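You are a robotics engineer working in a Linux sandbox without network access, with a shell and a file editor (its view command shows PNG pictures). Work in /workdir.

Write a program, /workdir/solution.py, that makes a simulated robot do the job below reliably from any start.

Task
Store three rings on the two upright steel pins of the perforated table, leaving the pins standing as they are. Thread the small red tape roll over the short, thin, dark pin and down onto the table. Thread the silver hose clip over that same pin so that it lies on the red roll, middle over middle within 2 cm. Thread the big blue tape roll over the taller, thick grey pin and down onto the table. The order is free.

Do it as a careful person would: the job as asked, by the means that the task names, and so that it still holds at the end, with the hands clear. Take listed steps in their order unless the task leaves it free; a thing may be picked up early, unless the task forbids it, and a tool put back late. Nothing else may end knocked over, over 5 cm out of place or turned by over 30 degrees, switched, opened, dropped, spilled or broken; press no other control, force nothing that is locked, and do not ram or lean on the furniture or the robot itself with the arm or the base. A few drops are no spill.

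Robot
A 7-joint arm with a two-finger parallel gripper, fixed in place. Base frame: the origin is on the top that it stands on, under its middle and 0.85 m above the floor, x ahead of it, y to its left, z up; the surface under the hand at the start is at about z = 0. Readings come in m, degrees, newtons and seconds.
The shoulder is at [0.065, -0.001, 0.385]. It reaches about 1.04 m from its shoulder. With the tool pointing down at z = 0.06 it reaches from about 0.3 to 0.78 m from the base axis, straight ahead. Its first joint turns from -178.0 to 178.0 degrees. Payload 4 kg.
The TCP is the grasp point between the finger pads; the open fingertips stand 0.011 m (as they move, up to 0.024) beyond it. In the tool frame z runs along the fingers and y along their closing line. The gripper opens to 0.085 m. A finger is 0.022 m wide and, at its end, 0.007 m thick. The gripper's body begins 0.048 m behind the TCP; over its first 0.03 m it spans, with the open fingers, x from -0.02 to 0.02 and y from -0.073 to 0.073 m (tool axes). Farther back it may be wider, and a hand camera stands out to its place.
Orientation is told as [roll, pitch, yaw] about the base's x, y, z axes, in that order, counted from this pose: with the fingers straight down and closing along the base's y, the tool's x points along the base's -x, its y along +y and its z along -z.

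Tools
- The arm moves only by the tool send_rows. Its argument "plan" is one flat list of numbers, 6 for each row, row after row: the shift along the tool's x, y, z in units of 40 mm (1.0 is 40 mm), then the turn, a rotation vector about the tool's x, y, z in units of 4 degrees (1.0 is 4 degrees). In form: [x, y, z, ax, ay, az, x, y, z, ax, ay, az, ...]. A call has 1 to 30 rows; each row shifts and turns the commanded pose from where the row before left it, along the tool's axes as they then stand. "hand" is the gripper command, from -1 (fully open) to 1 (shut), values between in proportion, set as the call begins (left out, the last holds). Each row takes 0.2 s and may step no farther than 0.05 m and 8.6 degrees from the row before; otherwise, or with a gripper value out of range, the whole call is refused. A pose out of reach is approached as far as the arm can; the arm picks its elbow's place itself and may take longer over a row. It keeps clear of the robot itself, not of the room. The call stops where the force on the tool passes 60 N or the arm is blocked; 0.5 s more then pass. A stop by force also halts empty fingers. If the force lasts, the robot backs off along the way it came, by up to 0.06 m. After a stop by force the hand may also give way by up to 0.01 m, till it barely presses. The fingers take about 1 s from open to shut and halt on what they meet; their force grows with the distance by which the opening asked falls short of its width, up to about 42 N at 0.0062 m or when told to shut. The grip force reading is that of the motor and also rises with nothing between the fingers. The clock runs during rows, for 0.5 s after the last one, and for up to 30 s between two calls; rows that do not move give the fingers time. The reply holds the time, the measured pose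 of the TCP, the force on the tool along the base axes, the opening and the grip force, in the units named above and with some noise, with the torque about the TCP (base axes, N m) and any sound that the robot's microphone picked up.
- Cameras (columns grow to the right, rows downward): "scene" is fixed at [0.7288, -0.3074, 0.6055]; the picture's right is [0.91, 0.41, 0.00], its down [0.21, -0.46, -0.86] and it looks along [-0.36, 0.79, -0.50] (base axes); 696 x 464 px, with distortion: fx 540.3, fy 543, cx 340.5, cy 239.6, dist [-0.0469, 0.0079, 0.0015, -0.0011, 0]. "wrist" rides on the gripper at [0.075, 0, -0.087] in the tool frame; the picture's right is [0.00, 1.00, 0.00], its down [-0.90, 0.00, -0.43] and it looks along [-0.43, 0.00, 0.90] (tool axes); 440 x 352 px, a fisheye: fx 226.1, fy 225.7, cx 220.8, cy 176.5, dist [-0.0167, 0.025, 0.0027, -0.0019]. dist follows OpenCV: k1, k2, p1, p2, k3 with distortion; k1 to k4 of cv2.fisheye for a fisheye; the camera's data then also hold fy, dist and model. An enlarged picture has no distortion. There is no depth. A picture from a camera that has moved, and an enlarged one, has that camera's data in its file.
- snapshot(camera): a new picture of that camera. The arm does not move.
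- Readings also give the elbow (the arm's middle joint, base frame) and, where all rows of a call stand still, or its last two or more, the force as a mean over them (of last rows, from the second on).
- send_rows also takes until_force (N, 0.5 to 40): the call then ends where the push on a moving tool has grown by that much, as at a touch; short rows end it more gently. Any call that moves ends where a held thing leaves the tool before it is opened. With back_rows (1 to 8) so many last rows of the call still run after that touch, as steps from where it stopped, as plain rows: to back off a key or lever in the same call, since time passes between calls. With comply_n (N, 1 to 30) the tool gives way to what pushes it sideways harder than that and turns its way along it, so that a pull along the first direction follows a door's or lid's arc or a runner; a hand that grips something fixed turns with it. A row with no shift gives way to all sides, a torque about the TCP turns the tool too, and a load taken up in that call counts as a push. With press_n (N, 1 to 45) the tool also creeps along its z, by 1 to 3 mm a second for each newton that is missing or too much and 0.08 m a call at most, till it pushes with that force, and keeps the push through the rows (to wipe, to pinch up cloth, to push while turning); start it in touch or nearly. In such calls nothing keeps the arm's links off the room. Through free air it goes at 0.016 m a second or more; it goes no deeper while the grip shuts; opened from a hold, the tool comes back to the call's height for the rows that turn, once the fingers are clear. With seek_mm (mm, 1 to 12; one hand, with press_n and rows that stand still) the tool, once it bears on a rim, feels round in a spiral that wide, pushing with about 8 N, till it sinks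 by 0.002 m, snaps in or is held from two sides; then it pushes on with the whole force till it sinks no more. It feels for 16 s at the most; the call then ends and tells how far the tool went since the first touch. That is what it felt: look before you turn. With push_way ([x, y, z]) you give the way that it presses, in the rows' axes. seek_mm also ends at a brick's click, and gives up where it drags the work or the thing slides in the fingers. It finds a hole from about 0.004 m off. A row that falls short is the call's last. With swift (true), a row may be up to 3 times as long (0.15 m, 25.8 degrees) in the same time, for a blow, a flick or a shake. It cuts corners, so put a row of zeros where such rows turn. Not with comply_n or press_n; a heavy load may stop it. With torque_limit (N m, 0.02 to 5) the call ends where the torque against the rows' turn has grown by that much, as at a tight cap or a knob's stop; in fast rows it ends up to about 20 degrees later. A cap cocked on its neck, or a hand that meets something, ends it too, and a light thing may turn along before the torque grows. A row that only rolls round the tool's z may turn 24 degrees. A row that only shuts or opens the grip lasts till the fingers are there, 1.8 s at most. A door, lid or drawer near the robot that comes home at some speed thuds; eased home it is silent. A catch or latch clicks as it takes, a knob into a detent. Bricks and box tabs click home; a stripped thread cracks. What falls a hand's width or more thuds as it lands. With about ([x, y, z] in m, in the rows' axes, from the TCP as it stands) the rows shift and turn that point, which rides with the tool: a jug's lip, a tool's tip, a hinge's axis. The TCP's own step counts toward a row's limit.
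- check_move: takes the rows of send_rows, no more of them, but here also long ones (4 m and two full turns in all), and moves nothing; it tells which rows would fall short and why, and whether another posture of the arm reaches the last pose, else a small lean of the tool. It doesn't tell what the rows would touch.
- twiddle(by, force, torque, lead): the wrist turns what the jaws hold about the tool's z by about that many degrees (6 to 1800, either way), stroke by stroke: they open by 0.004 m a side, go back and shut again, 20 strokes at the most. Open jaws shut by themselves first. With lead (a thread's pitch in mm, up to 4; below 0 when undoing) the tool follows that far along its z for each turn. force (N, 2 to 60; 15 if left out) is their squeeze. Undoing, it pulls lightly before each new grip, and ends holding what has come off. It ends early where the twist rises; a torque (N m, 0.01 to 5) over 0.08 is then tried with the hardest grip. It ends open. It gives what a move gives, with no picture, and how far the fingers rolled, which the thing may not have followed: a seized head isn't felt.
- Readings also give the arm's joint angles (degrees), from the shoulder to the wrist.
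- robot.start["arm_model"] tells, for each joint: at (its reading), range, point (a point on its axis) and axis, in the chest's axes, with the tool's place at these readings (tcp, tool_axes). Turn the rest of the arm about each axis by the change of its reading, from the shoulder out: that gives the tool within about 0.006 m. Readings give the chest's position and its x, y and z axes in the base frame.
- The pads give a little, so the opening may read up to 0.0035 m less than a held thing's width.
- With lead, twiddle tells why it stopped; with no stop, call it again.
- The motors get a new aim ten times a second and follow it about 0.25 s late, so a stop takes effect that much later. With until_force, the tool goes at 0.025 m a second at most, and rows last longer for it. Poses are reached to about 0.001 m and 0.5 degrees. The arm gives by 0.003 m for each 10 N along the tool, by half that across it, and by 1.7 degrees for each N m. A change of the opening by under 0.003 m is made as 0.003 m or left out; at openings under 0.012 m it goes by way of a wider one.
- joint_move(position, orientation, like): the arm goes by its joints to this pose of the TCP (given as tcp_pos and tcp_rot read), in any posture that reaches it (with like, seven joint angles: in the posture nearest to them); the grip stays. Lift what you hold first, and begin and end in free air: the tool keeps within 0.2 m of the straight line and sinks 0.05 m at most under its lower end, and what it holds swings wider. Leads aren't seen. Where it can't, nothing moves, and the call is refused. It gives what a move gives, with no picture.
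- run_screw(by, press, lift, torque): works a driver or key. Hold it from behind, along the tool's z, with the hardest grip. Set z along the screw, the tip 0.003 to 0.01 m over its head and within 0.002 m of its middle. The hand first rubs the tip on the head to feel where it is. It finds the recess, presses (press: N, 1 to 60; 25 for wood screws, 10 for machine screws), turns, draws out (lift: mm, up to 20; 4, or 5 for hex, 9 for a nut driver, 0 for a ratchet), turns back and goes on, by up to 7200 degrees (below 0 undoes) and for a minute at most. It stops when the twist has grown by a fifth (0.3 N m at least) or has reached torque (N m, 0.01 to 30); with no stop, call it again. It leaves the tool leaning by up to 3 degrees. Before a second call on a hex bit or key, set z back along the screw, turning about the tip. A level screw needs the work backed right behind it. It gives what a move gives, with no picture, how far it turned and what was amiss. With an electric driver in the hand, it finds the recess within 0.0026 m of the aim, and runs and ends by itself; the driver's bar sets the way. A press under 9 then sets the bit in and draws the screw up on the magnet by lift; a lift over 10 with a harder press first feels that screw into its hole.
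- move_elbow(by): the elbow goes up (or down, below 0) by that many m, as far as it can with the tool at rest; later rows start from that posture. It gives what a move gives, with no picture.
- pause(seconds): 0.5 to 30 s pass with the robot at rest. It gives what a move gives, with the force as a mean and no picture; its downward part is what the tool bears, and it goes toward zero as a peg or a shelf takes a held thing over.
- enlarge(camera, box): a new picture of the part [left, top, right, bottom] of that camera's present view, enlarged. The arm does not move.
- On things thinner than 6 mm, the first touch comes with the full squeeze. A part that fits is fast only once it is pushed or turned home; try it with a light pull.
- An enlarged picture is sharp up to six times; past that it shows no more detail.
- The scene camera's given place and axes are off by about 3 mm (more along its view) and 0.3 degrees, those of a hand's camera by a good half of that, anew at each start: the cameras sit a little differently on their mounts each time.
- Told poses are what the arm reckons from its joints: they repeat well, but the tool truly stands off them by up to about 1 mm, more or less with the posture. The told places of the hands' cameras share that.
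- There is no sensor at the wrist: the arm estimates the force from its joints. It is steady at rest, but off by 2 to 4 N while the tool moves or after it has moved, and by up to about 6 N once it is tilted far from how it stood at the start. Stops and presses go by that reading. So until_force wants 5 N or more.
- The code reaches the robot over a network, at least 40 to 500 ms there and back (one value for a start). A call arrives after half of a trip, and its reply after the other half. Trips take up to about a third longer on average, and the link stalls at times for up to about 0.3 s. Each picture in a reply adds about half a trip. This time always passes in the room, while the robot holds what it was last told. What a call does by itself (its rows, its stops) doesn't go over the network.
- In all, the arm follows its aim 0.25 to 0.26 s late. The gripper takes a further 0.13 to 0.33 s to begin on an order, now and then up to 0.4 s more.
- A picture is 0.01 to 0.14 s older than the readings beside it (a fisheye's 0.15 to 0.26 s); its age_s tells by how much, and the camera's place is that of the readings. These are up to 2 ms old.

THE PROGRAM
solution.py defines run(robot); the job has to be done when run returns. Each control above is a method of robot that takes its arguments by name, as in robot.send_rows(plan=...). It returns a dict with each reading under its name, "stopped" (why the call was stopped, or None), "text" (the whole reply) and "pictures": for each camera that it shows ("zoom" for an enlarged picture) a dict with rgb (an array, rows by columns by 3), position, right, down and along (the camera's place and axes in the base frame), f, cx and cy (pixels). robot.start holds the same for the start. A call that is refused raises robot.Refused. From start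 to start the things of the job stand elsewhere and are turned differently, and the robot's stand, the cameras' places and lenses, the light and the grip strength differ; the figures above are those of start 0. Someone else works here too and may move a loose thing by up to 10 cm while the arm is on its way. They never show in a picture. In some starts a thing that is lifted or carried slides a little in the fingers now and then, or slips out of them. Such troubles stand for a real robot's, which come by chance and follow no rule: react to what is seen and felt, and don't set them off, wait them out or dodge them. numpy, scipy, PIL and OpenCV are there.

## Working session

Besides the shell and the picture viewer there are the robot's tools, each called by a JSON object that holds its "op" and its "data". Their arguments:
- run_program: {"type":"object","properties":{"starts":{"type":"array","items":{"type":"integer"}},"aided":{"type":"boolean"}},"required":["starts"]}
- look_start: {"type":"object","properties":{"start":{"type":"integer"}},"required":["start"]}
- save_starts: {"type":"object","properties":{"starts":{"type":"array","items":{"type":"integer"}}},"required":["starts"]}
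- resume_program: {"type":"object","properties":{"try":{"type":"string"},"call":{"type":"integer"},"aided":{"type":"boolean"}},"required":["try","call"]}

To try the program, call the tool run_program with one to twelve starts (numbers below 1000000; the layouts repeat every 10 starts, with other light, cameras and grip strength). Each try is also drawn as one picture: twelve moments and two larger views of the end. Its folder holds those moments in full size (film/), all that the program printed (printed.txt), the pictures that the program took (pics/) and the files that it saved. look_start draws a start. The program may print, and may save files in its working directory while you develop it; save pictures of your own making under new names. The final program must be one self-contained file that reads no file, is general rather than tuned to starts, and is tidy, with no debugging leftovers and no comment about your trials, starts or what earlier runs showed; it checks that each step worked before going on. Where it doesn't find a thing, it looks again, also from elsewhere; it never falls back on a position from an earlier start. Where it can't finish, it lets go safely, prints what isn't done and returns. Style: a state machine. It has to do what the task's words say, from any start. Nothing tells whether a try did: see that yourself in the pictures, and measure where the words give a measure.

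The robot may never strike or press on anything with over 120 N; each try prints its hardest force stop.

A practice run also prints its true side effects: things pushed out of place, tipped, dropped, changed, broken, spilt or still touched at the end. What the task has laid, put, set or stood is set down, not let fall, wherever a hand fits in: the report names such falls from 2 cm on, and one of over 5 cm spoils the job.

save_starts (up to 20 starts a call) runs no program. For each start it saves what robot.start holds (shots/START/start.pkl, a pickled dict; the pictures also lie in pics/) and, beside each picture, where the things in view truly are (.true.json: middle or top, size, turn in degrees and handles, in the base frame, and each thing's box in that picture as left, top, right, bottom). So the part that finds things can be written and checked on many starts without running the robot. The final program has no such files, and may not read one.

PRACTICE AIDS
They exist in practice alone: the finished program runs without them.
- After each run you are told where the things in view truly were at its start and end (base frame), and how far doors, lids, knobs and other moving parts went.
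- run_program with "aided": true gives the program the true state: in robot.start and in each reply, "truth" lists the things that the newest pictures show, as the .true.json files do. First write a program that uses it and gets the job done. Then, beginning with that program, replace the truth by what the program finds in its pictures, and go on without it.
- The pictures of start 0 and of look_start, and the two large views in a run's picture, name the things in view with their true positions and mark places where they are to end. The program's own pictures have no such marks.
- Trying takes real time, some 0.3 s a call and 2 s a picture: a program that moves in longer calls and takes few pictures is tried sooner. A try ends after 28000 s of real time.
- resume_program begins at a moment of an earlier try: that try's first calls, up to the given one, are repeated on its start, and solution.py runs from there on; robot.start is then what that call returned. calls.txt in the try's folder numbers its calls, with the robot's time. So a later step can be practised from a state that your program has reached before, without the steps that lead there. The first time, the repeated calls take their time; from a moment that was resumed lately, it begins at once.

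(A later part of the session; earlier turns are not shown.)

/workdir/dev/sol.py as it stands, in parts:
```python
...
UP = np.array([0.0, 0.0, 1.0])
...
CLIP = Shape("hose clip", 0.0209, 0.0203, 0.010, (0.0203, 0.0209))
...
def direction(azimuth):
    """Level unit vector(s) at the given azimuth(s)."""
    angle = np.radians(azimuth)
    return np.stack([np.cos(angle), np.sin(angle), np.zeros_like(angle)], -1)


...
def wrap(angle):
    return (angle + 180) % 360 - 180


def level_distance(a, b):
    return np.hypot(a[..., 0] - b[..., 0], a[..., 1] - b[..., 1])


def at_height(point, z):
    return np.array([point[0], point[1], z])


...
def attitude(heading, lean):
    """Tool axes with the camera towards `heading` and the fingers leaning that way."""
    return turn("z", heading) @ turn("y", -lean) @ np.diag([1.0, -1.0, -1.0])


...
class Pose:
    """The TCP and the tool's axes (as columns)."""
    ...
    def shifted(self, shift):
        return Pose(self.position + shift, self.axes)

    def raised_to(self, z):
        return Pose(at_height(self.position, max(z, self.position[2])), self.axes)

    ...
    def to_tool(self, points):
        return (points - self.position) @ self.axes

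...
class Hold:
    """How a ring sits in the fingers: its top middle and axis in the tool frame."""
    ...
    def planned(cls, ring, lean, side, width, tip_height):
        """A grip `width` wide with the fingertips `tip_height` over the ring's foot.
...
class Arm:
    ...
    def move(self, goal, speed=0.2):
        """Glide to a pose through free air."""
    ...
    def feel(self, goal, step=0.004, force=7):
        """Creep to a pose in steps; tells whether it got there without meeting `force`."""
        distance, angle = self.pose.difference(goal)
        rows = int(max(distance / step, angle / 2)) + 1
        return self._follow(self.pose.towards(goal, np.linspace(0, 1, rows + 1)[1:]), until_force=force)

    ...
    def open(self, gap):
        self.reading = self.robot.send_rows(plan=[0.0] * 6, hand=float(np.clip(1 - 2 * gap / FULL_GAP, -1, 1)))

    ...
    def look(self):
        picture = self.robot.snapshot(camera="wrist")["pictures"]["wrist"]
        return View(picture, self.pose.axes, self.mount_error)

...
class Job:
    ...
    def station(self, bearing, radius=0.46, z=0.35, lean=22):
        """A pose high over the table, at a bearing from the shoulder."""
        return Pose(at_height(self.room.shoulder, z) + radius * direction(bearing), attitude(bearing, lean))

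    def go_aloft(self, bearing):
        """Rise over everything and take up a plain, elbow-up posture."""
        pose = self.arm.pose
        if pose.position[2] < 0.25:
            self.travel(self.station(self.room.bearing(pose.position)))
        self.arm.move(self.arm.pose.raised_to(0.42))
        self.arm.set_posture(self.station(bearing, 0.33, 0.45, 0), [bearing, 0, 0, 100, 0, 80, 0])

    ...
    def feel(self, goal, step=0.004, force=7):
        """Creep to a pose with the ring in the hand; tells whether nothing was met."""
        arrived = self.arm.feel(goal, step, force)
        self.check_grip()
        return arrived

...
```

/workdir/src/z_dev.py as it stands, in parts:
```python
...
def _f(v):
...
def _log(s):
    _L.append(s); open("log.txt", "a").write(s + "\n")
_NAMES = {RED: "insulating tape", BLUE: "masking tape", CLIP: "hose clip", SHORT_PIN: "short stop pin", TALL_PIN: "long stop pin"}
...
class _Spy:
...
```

View /tmp/m.png

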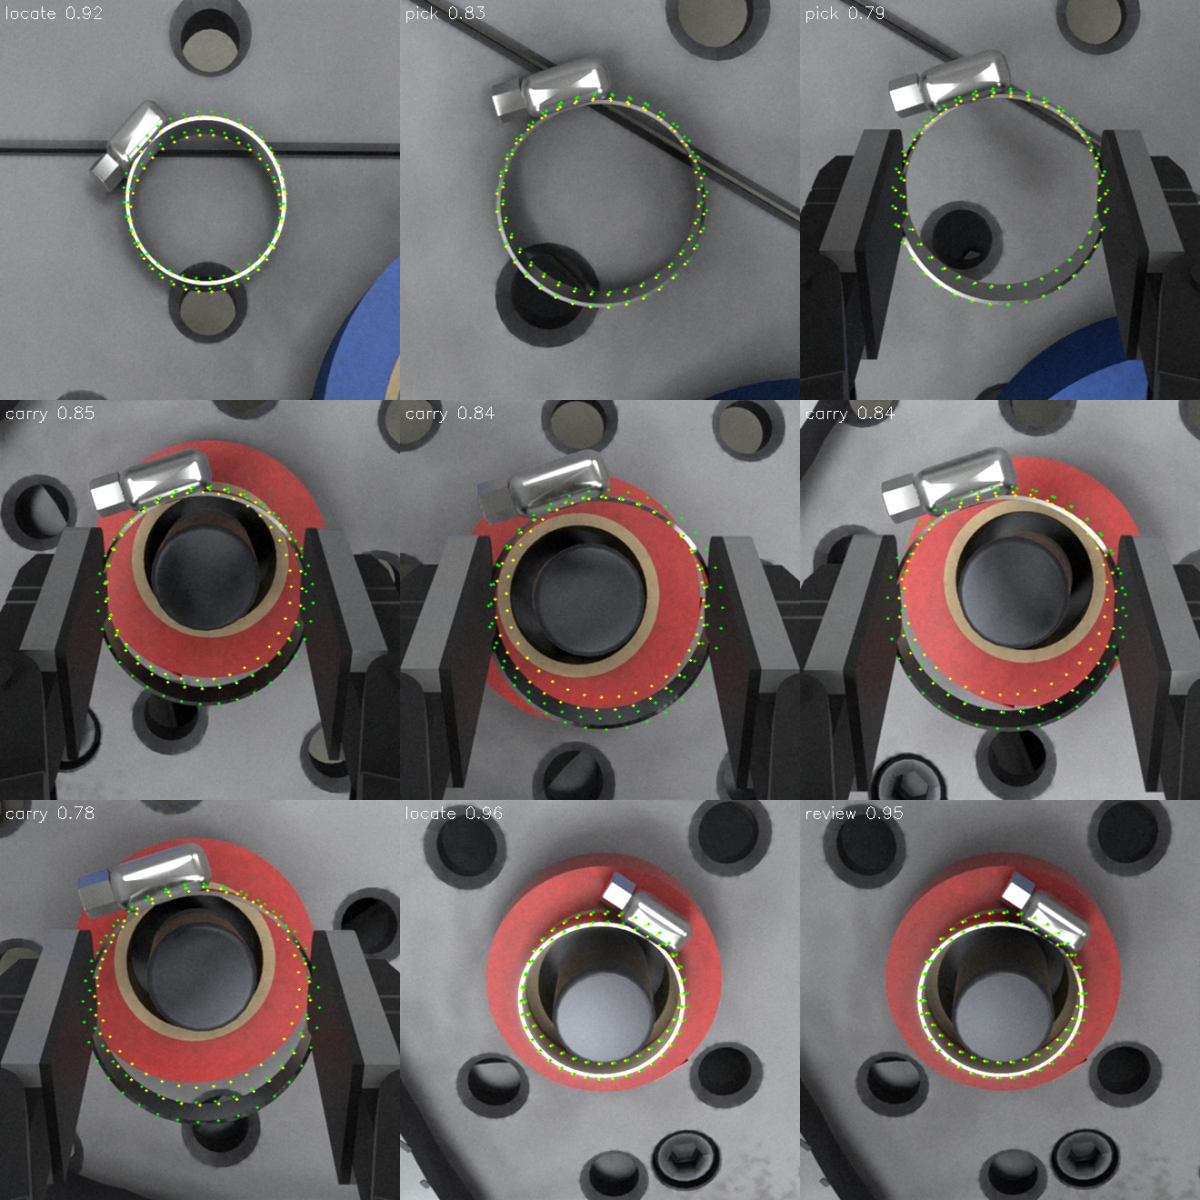

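```bash
cd /workdir; cat > dev/x2.py <<'EOF'

def tr(job, shape):
    job.arm.look()
    t = _T[_NAMES[shape]]
    c = np.array(t["centre"], float)
    if shape is CLIP: c -= 0.0037 * direction(t["yaw"] - 90.0)
    return c, t["yaw"], t["tilt"]

def run(robot):
    job = Job(_Spy(robot)); arm = job.arm
    job.go_aloft(55); arm.move(job.station(55)); c, yaw, _ = tr(job, CLIP)
    arm.open(0.064)
    arm.move(Pose(at_height(c, 0.1), attitude(60, 10)))
    for k in range(14):
        squeeze = (0, 0.0385)[k % 2]; twist = (0, -9, 7, -18, 15, -4, -25)[k // 2]
        c, yaw, _ = tr(job, CLIP)
        heading = wrap(yaw - 90 + twist)
        if abs(wrap(heading - 55)) > 90: heading = wrap(heading + 180)
        hold = Hold.planned(CLIP, 5 if np.hypot(c[0] - .06, c[1]) < .73 else 20, 0, 0.042, 0.0015)
        pose = hold.pose(at_height(c, CLIP.height), heading)
        try:
            arm.move(pose.shifted(UP * 0.05)); c2, _, _ = tr(job, CLIP)
            if level_distance(c, c2) > 0.003: continue
            arm.feel(pose, 0.005, 8)
            arm.open(squeeze); g = arm.gap; f = arm.reading["gripper_force"]
            ok = arm.feel(arm.pose.shifted(UP * 0.035), 0.005, 12); where = "lift"
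            if ok:
                where = "carry"
                for s in (-1, 1): arm.move(arm.pose.shifted(s * np.array([0.04, 0.0, 0])), 0.12)
                c, yaw, tilt = tr(job, CLIP); where = "ok " + _f(arm.pose.to_tool(c)) + f" tilt{tilt} gap{arm.gap*1000:.1f}"
                arm.feel(pose, 0.004, 7)
        except Stuck as e: pass
        _log(f"RES squeeze {squeeze} twist {twist} gap {g*1000:.1f} f {f} {where}")
        arm.open(0.064)
        arm.move(arm.pose.raised_to(0.08))
EOF
cat dev/sol.py src/z_dev.py dev/x2.py > solution.py
```

```text
(no output)
```

{"op": "run_program", "data": {"starts": [11,22], "aided": true}}

```text
start 11: the program ran to its end; ended at 258 s after 166 calls; force stops 0; side effects: none; picture: runs/010_start11/film.png
truly, at the start (base frame, m): insulating tape middle [0.594, 0.356, 0.01], turned -49.0 degrees; short stop pin middle [0.5, 0.4, 0.005], turned 90.0 degrees; hose clip middle [0.48, 0.566, 0.006], turned 169.0 degrees; masking tape middle [0.609, 0.61, 0.013], turned 144.0 degrees; long stop pin middle [0.35, 0.55, 0.023], turned 90.0 degrees; grey metal block middle [0.315, 0.166, 0.144], turned 90.0 degrees; touch sensor switch middle [0.196, 0.614, 0.072], slid to 0.0 (shut 0.0, open 0.012); worn copper nozzle middle [0.091, 0.543, 0.04], turned -59.0 degrees; laser cladding head middle [0.214, 0.617, 0.042], turned -59.0 degrees; flange nut middle [0.05, 0.25, 0.052], turned 90.0 degrees; strap clamp middle [0.041, 0.248, 0.014], turned 102.0 degrees
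truly, at the end (base frame, m): insulating tape middle [0.594, 0.356, 0.01], turned -49.0 degrees; short stop pin middle [0.5, 0.4, 0.005], turned 90.0 degrees; hose clip middle [0.481, 0.565, 0.006], turned 163.0 degrees; masking tape middle [0.609, 0.61, 0.013], turned 144.0 degrees; long stop pin middle [0.35, 0.55, 0.023], turned 90.0 degrees; fibre dust cap middle [0.309, 0.676, 0.04], turned -59.0 degrees; laser cladding head middle [0.214, 0.617, 0.042], turned -59.0 degrees; touch sensor switch middle [0.196, 0.614, 0.072], slid to 0.0 (shut 0.0, open 0.012); worn copper nozzle middle [0.091, 0.543, 0.04], turned -59.0 degrees; grey metal block middle [0.315, 0.166, 0.144], turned 90.0 degrees; steel base plate middle [0.284, 0.169, 0.01], turned 90.0 degrees
truly, parts that move: touch sensor switch slides from 0 (shut) to 12 (open) mm: 0 at the start, 0 to 0 on the way, 0 at the end

start 22: the program ran to its end; ended at 282 s after 174 calls; force stops 0; side effects: none; picture: runs/010_start22/film.png
truly, at the start (base frame, m): insulating tape middle [0.588, 0.427, 0.01], turned -147.0 degrees; short stop pin middle [0.5, 0.4, 0.005], turned 90.0 degrees; hose clip middle [0.442, 0.601, 0.006], turned 180.0 degrees; masking tape middle [0.672, 0.287, 0.013], turned -15.0 degrees; long stop pin middle [0.35, 0.55, 0.023], turned 90.0 degrees; worn copper nozzle middle [0.091, 0.543, 0.04], turned -59.0 degrees; flange nut middle [0.05, 0.25, 0.052], turned 90.0 degrees; strap clamp middle [0.041, 0.248, 0.014], turned 102.0 degrees; laser cladding head middle [0.214, 0.617, 0.042], turned -59.0 degrees
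truly, at the end (base frame, m): insulating tape middle [0.588, 0.427, 0.01], turned -147.0 degrees; short stop pin middle [0.5, 0.4, 0.005], turned 90.0 degrees; hose clip middle [0.442, 0.605, 0.006], turned 173.0 degrees; masking tape middle [0.672, 0.287, 0.013], turned -15.0 degrees; long stop pin middle [0.35, 0.55, 0.023], turned 90.0 degrees; fibre dust cap middle [0.309, 0.676, 0.04], turned -59.0 degrees; laser cladding head middle [0.214, 0.617, 0.042], turned -59.0 degrees; touch sensor switch middle [0.196, 0.614, 0.072], slid to 0.0 (shut 0.0, open 0.012); worn copper nozzle middle [0.091, 0.543, 0.04], turned -59.0 degrees
truly, parts that move: touch sensor switch slides from 0 (shut) to 12 (open) mm: 0 at the start, 0 to 0 on the way, 0 at the end
```

```bash
cd /workdir; grep RES runs/010_start*/log.txt | cut -c10-
```

```text
start11/log.txt:RES squeeze 0 twist 0 gap 41.9 f 41.3 ok (-1.4,-0.2,17.6) tilt1 gap41.9
start11/log.txt:RES squeeze 0.0385 twist 0 gap 41.9 f 20.4 lift
start11/log.txt:RES squeeze 0 twist -9 gap 41.6 f 40.5 ok (-1.4,-0.8,18.9) tilt0 gap41.6
start11/log.txt:RES squeeze 0.0385 twist -9 gap 41.6 f 20.7 ok (-1.9,0.0,19.1) tilt0 gap41.6
start11/log.txt:RES squeeze 0 twist 7 gap 41.6 f 42.3 ok (-1.5,-0.1,19.4) tilt0 gap41.6
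start11/log.txt:RES squeeze 0.0385 twist 7 gap 41.6 f 19.8 ok (-1.3,-0.4,17.8) tilt1 gap41.6
start11/log.txt:RES squeeze 0 twist -18 gap 40.0 f 40.5 ok (-0.7,-0.6,18.3) tilt1 gap40.0
start11/log.txt:RES squeeze 0.0385 twist -18 gap 40.0 f 19.1 ok (-1.4,-0.4,18.7) tilt0 gap40.0
start11/log.txt:RES squeeze 0 twist 15 gap 40.3 f 40.7 ok (-1.6,0.2,17.9) tilt0 gap40.3
start11/log.txt:RES squeeze 0.0385 twist 15 gap 40.3 f 19.5 lift
start11/log.txt:RES squeeze 0 twist -4 gap 41.6 f 40.7 ok (-0.3,-0.2,19.0) tilt0 gap41.6
start11/log.txt:RES squeeze 0.0385 twist -4 gap 41.9 f 19.5 ok (-1.9,0.1,19.2) tilt0 gap41.9
start11/log.txt:RES squeeze 0 twist -25 gap 40.9 f 40.4 ok (-0.0,-1.0,18.9) tilt0 gap40.9
start11/log.txt:RES squeeze 0.0385 twist -25 gap 41.2 f 20.0 ok (-1.3,-1.0,18.4) tilt1 gap41.2
start22/log.txt:RES squeeze 0 twist 0 gap 42.0 f 41.7 ok (-1.4,-0.2,18.8) tilt1 gap42.0
start22/log.txt:RES squeeze 0.0385 twist 0 gap 42.0 f 20.1 ok (0.5,-0.3,17.8) tilt0 gap42.0
start22/log.txt:RES squeeze 0 twist -9 gap 41.2 f 41.5 ok (-0.8,-0.3,19.0) tilt0 gap41.2
start22/log.txt:RES squeeze 0.0385 twist -9 gap 41.6 f 20.2 ok (-2.3,0.3,18.5) tilt0 gap41.6
start22/log.txt:RES squeeze 0 twist 7 gap 41.6 f 40.9 ok (0.3,0.0,18.6) tilt0 gap41.6
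start22/log.txt:RES squeeze 0.0385 twist 7 gap 41.6 f 20.0 ok (-0.4,0.2,19.5) tilt0 gap41.6
start22/log.txt:RES squeeze 0 twist -18 gap 39.9 f 40.8 ok (-1.5,-0.5,19.5) tilt0 gap39.9
start22/log.txt:RES squeeze 0.0385 twist -18 gap 39.9 f 20.2 ok (-1.6,-0.5,19.9) tilt1 gap39.9
start22/log.txt:RES squeeze 0 twist 15 gap 39.9 f 40.4 ok (-1.9,0.2,18.9) tilt0 gap39.9
start22/log.txt:RES squeeze 0.0385 twist 15 gap 39.9 f 17.6 ok (-2.4,0.7,18.2) tilt0 gap39.9
start22/log.txt:RES squeeze 0 twist -4 gap 42.0 f 41.0 ok (-0.6,-0.1,19.5) tilt1 gap42.0
start22/log.txt:RES squeeze 0.0385 twist -4 gap 41.6 f 20.0 ok (-0.7,0.4,18.3) tilt0 gap41.6
start22/log.txt:RES squeeze 0 twist -25 gap 41.2 f 39.9 ok (0.2,-0.3,17.6) tilt0 gap41.2
start22/log.txt:RES squeeze 0.0385 twist -25 gap 40.7 f 19.2 ok (-1.4,-0.3,18.8) tilt1 gap40.7
```

```bash
cd /workdir && ls . src dev runs && wc -l src/*.py && cat dev/build.sh && cat src/a_head.py src/b_vision.py
```

```text
.:
dev
pics
runs
shots
solution.py
src
start0

dev:
base.py
build.sh
c1.py
cam.py
data.py
h1.py
h2.py
h3.py
h4.py
h5.py
lg.sh
mont.py
ov.py
p1.py
p2.py
p3.py
sol.py
st.py
t1.py
t2.py
t3.py
x1.py
x2.py
x3.py

runs:
002_start0
003_start0
003_start1
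003_start2
003_start3
003_start4
003_start5
003_start6
003_start7
003_start8
003_start9
004_start0
005_start0
006_start0
006_start10
007_start11
007_start12
007_start13
007_start14
007_start16
007_start18
008_start11
009_start11
009_start20
009_start22
010_start11
010_start22

src:
a_head.py
b_vision.py
c_map.py
d_plan.py
e_arm.py
f_job.py
z_dev.py
  139 src/a_head.py
  199 src/b_vision.py
   63 src/c_map.py
  286 src/d_plan.py
  104 src/e_arm.py
  454 src/f_job.py
   70 src/z_dev.py
 1315 total
#!/bin/bash
cd /workdir
cat src/[a-f]_*.py > solution.py
cp solution.py dev/sol.py
[ "$1" = dev ] && cat src/z_dev.py >> solution.py
python3 -c "import ast;ast.parse(open('solution.py').read())" && wc -l solution.py
"""Store two tape rolls and a hose clip on the upright pins of a perforated table.

The wrist camera finds the pins and rings by their circular rims and maps whatever else
stands on the table. A state machine then picks each ring, measures how it sits in the
fingers, threads it down its pin until it bears, and inspects the result.

Lengths are in metres and angles in degrees, in the base frame unless said otherwise.
"""
from contextlib import suppress
from dataclasses import dataclass, replace
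from enum import Enum, auto
from functools import cached_property
from itertools import combinations_with_replacement, product

import cv2
import numpy as np
from scipy import ndimage
from scipy.spatial.transform import Rotation

UP = np.array([0.0, 0.0, 1.0])


# ------------------------------------------------------------------ the things of the job

@dataclass(frozen=True)
class Shape:
    """An upright cylinder: a pin, or a ring if it has a bore."""
    name: str
    radius: float
    bore: float
    height: float
    rims: tuple          # radii of the circles that show on its top face
    tint: tuple = None   # weights of red, green and blue that single out its colour


RED = Shape("red tape roll", 0.031, 0.0175, 0.019, (0.0175, 0.0205, 0.031), (1.0, -1.0, 0.0))
BLUE = Shape("blue tape roll", 0.056, 0.0384, 0.025, (0.0384, 0.0414, 0.056), (-1.0, 0.0, 1.0))
CLIP = Shape("hose clip", 0.0209, 0.0203, 0.010, (0.0203, 0.0209))
SHORT_PIN = Shape("short pin", 0.0125, 0.0, 0.040, (0.0122,))
TALL_PIN = Shape("tall pin", 0.020, 0.0, 0.075, (0.0197,))

PINS = (TALL_PIN, SHORT_PIN)
PIN_OF = {RED: SHORT_PIN, CLIP: SHORT_PIN, BLUE: TALL_PIN}
SEAT_HEIGHT = {RED: 0.0, CLIP: RED.height, BLUE: 0.0}
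HOUSING_REACH = 0.030    # from the clip's middle to the far side of its screw housing


@dataclass(frozen=True)
class Sighting:
    """Where a shape is: the middle of its top face and its axis."""
    top: np.ndarray
    axis: np.ndarray
    score: float = 0.0
    housing: np.ndarray = None   # unit vector towards the clip's screw housing

    @property
    def tilt(self):
        return np.degrees(np.arccos(np.clip(self.axis[2], -1, 1)))


# ------------------------------------------------------------------------------- geometry

def unit(vector):
    return vector / np.linalg.norm(vector, axis=-1, keepdims=True)


def direction(azimuth):
    """Level unit vector(s) at the given azimuth(s)."""
    angle = np.radians(azimuth)
    return np.stack([np.cos(angle), np.sin(angle), np.zeros_like(angle)], -1)


def azimuth_of(vector):
    return np.degrees(np.arctan2(vector[1], vector[0]))


def wrap(angle):
    return (angle + 180) % 360 - 180


def level_distance(a, b):
    return np.hypot(a[..., 0] - b[..., 0], a[..., 1] - b[..., 1])


def at_height(point, z):
    return np.array([point[0], point[1], z])


def turn(axis, angle):
    return Rotation.from_euler(axis, angle, degrees=True).as_matrix()


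def swing(start, end):
    """The least rotation that takes one unit vector to another."""
    return Rotation.align_vectors([end], [start])[0].as_matrix()


def attitude(heading, lean):
    """Tool axes with the camera towards `heading` and the fingers leaning that way."""
    return turn("z", heading) @ turn("y", -lean) @ np.diag([1.0, -1.0, -1.0])


@dataclass(frozen=True)
class Pose:
    """The TCP and the tool's axes (as columns)."""
    position: np.ndarray
    axes: np.ndarray

    @property
    def heading(self):
        return wrap(azimuth_of(self.axes[:, 1]) + 90)

    def shifted(self, shift):
        return Pose(self.position + shift, self.axes)

    def raised_to(self, z):
        return Pose(at_height(self.position, max(z, self.position[2])), self.axes)

    def to_base(self, points):
        return self.position + points @ self.axes.T

    def to_tool(self, points):
        return (points - self.position) @ self.axes

    def difference(self, other):
        """The distance and the angle between two poses."""
        return (np.linalg.norm(other.position - self.position),
                np.degrees(Rotation.from_matrix(self.axes.T @ other.axes).magnitude()))

    def towards(self, goal, fractions):
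        """Poses on the straight way to `goal`, turning with the camera away from the base."""
        start, end = (azimuth_of(p.position) + wrap(p.heading - azimuth_of(p.position))
                      for p in (self, goal))
        first, last = turn("z", -start) @ self.axes, turn("z", -end) @ goal.axes
        rest = Rotation.from_matrix(first.T @ last).as_rotvec()
        return [Pose(self.position + s * (goal.position - self.position),
                     turn("z", start + s * (end - start)) @ first
                     @ Rotation.from_rotvec(s * rest).as_matrix()) for s in fractions]


# --------------------------------------------------------------------------------- vision

def edge_field(rgb, faintest):
    """Edge direction at each pixel as (cos, sin) of twice its normal's angle.

    The vector has length one on a clean edge or line of either polarity, and fades where
    the relative slope of brightness falls under `faintest`.
    """
    image = np.sqrt(rgb.astype(np.float32) + 4)
    image = cv2.GaussianBlur(image / np.median(image[::4, ::4]), (0, 0), 0.7)
    gx, gy = cv2.Scharr(image, -1, 1, 0) / 32, cv2.Scharr(image, -1, 0, 1) / 32
    mean = np.full((1, 3), 1 / 3, np.float32)
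    xx, yy, xy = (cv2.transform(product, mean) for product in (gx * gx, gy * gy, gx * gy))
    tensor = cv2.GaussianBlur(np.dstack([xx - yy, 2 * xy, xx + yy]), (0, 0), 0.8)
    return tensor[..., :2] / (tensor[..., 2:] + faintest ** 2)


def tint_share(shape, rgb):
    """How clearly (0 to 1) each pixel has the shape's colour."""
    rgb = rgb.astype(np.float32)
    return np.clip(rgb @ np.float32(shape.tint) / (rgb.max(-1) + 10) * 6 - 1.3, 0, 1)


class View:
    """A picture of the wrist camera, whole (fisheye) or enlarged (pinhole)."""

    def __init__(self, picture, tool_axes, mount_error=np.zeros(3)):
        self.rgb = np.ascontiguousarray(picture["rgb"])
        self.tool_axes = tool_axes
        self.position = np.array(picture["position"]) + tool_axes @ mount_error
        self.axes = np.array([picture["right"], picture["down"], picture["along"]]).T
        self.focal = np.array([picture["f"], picture.get("fy", picture["f"])])
        self.centre = np.array([picture["cx"], picture["cy"]])
        self.fisheye = picture["dist"] if picture.get("model") == "fisheye" else None

    @property
    def size(self):
        return np.array(self.rgb.shape[1::-1])

    def project(self, points):
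        local = np.float32(points - self.position) @ np.float32(self.axes)
        x, y, z = local[..., 0], local[..., 1], local[..., 2]
        if self.fisheye is None:
            scale = 1 / np.maximum(z, 1e-3)
        else:
            off_axis = np.hypot(x, y) + 1e-9
            angle = np.arctan2(off_axis, z)
            series = np.float32([*self.fisheye[::-1], 1])
            scale = angle * np.polyval(series, angle ** 2) / off_axis
        return np.dstack([np.float32(f) * v * scale + np.float32(c) for f, v, c
                          in zip(self.focal, (x, y), self.centre)]).reshape(*z.shape, 2)

    def covers(self, pixels):
        u, v = pixels[..., 0], pixels[..., 1]
        return (u >= 0) & (v >= 0) & (u <= self.size[0] - 1) & (v <= self.size[1] - 1)

    def colours(self, points):
        """The picture's colour at a 2-D array of points, and which of them are in view."""
        pixels = self.project(points)
        rgb = cv2.remap(self.rgb, pixels, None, cv2.INTER_CUBIC, borderMode=cv2.BORDER_REPLICATE)
        return rgb, self.covers(pixels)


def level_grid(low, high, step, z):
    x, y = np.meshgrid(np.arange(low[0], high[0], step), np.arange(low[1], high[1], step),
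                       indexing="ij")
    return np.dstack([x, y, np.full_like(x, z)])


def rim_map(shape, view, grid, step):
    """How well the shape's top face fits the view, for each middle on a level grid."""
    rgb, seen = view.colours(grid)
    field = edge_field(rgb, 0.007) * seen[..., None]
    half = int(shape.radius / step) + 2
    a, b = np.meshgrid(*[np.arange(-half, half + 1) * step] * 2)
    radius, angle = np.hypot(a, b), 2 * np.arctan2(b, a)
    rims = [np.maximum(0, step - abs(radius - rim)) for rim in shape.rims]
    weight = np.mean([rim / rim.sum() for rim in rims], 0)
    score = (cv2.filter2D(field[..., 0], -1, weight * np.cos(angle))
             + cv2.filter2D(field[..., 1], -1, weight * np.sin(angle)))
    if shape.tint:
        face = (radius > shape.rims[1]) & (radius < shape.radius)
        colour = cv2.filter2D(tint_share(shape, rgb) * seen, -1, face / face.sum())
        score = (score + 1) / 2 * np.sqrt(np.maximum(colour, 0))
    return score, seen


def candidates(shape, views, low, high, taken, count, z=0.0, step=0.00125):
    """The likeliest places of a shape that stands at height z, best first.

    `taken` lists (point, radius) of the spots where it cannot be.
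    """
    grid = level_grid(low, high, step, z + shape.height)
    total, votes = np.zeros(grid.shape[:2]), np.zeros(grid.shape[:2])
    for view in views:
        rows, columns = np.nonzero(view.covers(view.project(grid[::8, ::8])))
        if len(rows) > 50:
            part = np.s_[8 * rows.min():8 * rows.max() + 8, 8 * columns.min():8 * columns.max() + 8]
            score, seen = rim_map(shape, view, grid[part], step)
            total[part] += cv2.dilate(score, np.ones((3, 3))) * seen
            votes[part] += seen
    total /= votes + 0.5
    for point, radius in taken:
        total[level_distance(grid, point) < radius] = 0
    found = []
    while len(found) < count and total.max() > 0.2:
        best = grid[np.unravel_index(total.argmax(), total.shape)]
        found.append(Sighting(best, UP, total.max()))
        total[level_distance(grid, best) < shape.radius + 0.01] = 0
    return found


def ring_frames(axes):
    """Two unit vectors across each axis."""
    first = unit(np.cross(axes, [0.0, 1.0, 0.0]))
    return first, np.cross(axes, first)


def outline_support(shape, view, field, tops, axes):
    """Mean agreement of the picture's edges with the shape's visible rims, for many poses."""
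    angle = np.linspace(0, 2 * np.pi, 48, endpoint=False)[:, None]
    first, second = ring_frames(axes)
    outward = first[:, None] * np.cos(angle) + second[:, None] * np.sin(angle)
    circles = [(rim, 0.0, 0) for rim in shape.rims] + [(shape.radius, shape.height, 1)]
    if shape.bore:
        circles.append((shape.bore, shape.height, -1))
    total, weights = 0, 0
    for radius, depth, facing in circles:
        points = (tops - depth * axes)[:, None] + radius * outward
        pixels = view.project(points)
        step = np.roll(pixels, 1, 1) - np.roll(pixels, -1, 1)
        du, dv = step[..., 0], step[..., 1]
        edge = cv2.remap(field, pixels, None, cv2.INTER_LINEAR)
        agreement = ((edge[..., 0] * (dv * dv - du * du) - edge[..., 1] * 2 * du * dv)
                     / (du * du + dv * dv + 1e-9))
        weight = np.ones_like(agreement)
        if facing:
            weight *= 0.5 * (facing * np.einsum("ijk,ijk->ij", view.position - points, outward) > 0)
        total, weights = total + (agreement * weight).sum(1), weights + weight.sum(1)
    return total / weights


def fit(shape, view, guess, across, along=0.0, tilt=0.0, samples=3000):
    """Refine a sighting by a shrinking random search for the best outline near a guess.

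    `across` and `along` are the guess's uncertainty about the line of sight (with `along`
    zero it keeps its height), and `tilt` that of its axis.
    """
    random = np.random.default_rng(0)
    field = edge_field(view.rgb, 0.004)
    sight = guess.top - view.position
    pixels_per_m = view.focal[0] / (sight @ view.axes[:, 2])
    spread = np.array([across, across, along, np.radians(tilt), np.radians(tilt)])
    moves = np.array([*ring_frames(guess.axis), unit(sight)])
    jitter = np.minimum(1, [0.0015, 0.0015, 0.006, 0.12, 0.12] / (spread + 1e-9))
    crowd = np.vstack([np.zeros(5), random.normal(size=(samples, 5))])
    for scale in 0.8 ** np.arange(14):
        blurred = cv2.GaussianBlur(field, (0, 0), max(0.0016 * scale * pixels_per_m, 0.8))
        tops = guess.top + (crowd * spread)[:, :3] @ moves
        axes = unit(guess.axis + (crowd * spread)[:, 3:] @ moves[:2])
        scores = outline_support(shape, view, blurred, tops, axes)
        order = np.argsort(0.004 * (crowd ** 2).sum(1) - scores)[:30]
        parents = crowd[order]
        children = np.repeat(parents, 15, 0)
        crowd = np.vstack([parents, children + random.normal(size=children.shape) * jitter * scale])
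    best = order[0]
    return Sighting(tops[best], axes[best], scores[best])


def housing_direction(view, clip):
    """The side on which the clip's shiny screw housing stands out from its band."""
    angle = np.radians(np.arange(0, 360, 3))[:, None]
    first, second = ring_frames(clip.axis)
    outward = first * np.cos(angle) + second * np.sin(angle)
    radii = np.linspace(CLIP.radius + 0.002, HOUSING_REACH, 24)[:, None]
    rgb, _ = view.colours(clip.top - 0.003 * clip.axis + outward[:, None] * radii)
    grey = rgb.min(2).astype(float)
    shine = np.minimum(np.maximum(grey / np.median(grey) - 1.1, 0).mean(1), 0.25)
    return outward[ndimage.gaussian_filter1d(shine, 6, mode="wrap").argmax()]



def recognise(shape, view, guess, slack, taken):
    """Find a shape within `slack` of a guess: level, unless it clearly fits better otherwise."""
    reach = shape.radius + slack + 0.01
    foot = SEAT_HEIGHT.get(shape, 0.0) * (guess.top[2] - shape.height > 0.01)
    starts = candidates(shape, [view], guess.top - reach, guess.top + reach, taken, 1, foot, 0.0006)
    starts.append(guess)
    best = fit(shape, view, Sighting(at_height(starts[0].top, foot + shape.height), UP), 0.002)
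    if shape.bore and best.score < 0.8:
        needed = best.score + 0.08
        for start in starts:
            loose = fit(shape, view, start, 0.006, 0.012, 20, samples=10000)
            lowest = loose.top[2] - shape.height * loose.axis[2] - shape.radius * np.sin(np.radians(loose.tilt))
            if loose.score > needed and lowest > -0.008 and all(
                    np.linalg.norm(loose.top - point) > 0.006 for point, _ in taken):
                best, needed = loose, loose.score
    return replace(best, housing=housing_direction(view, best)) if shape is CLIP else best
```

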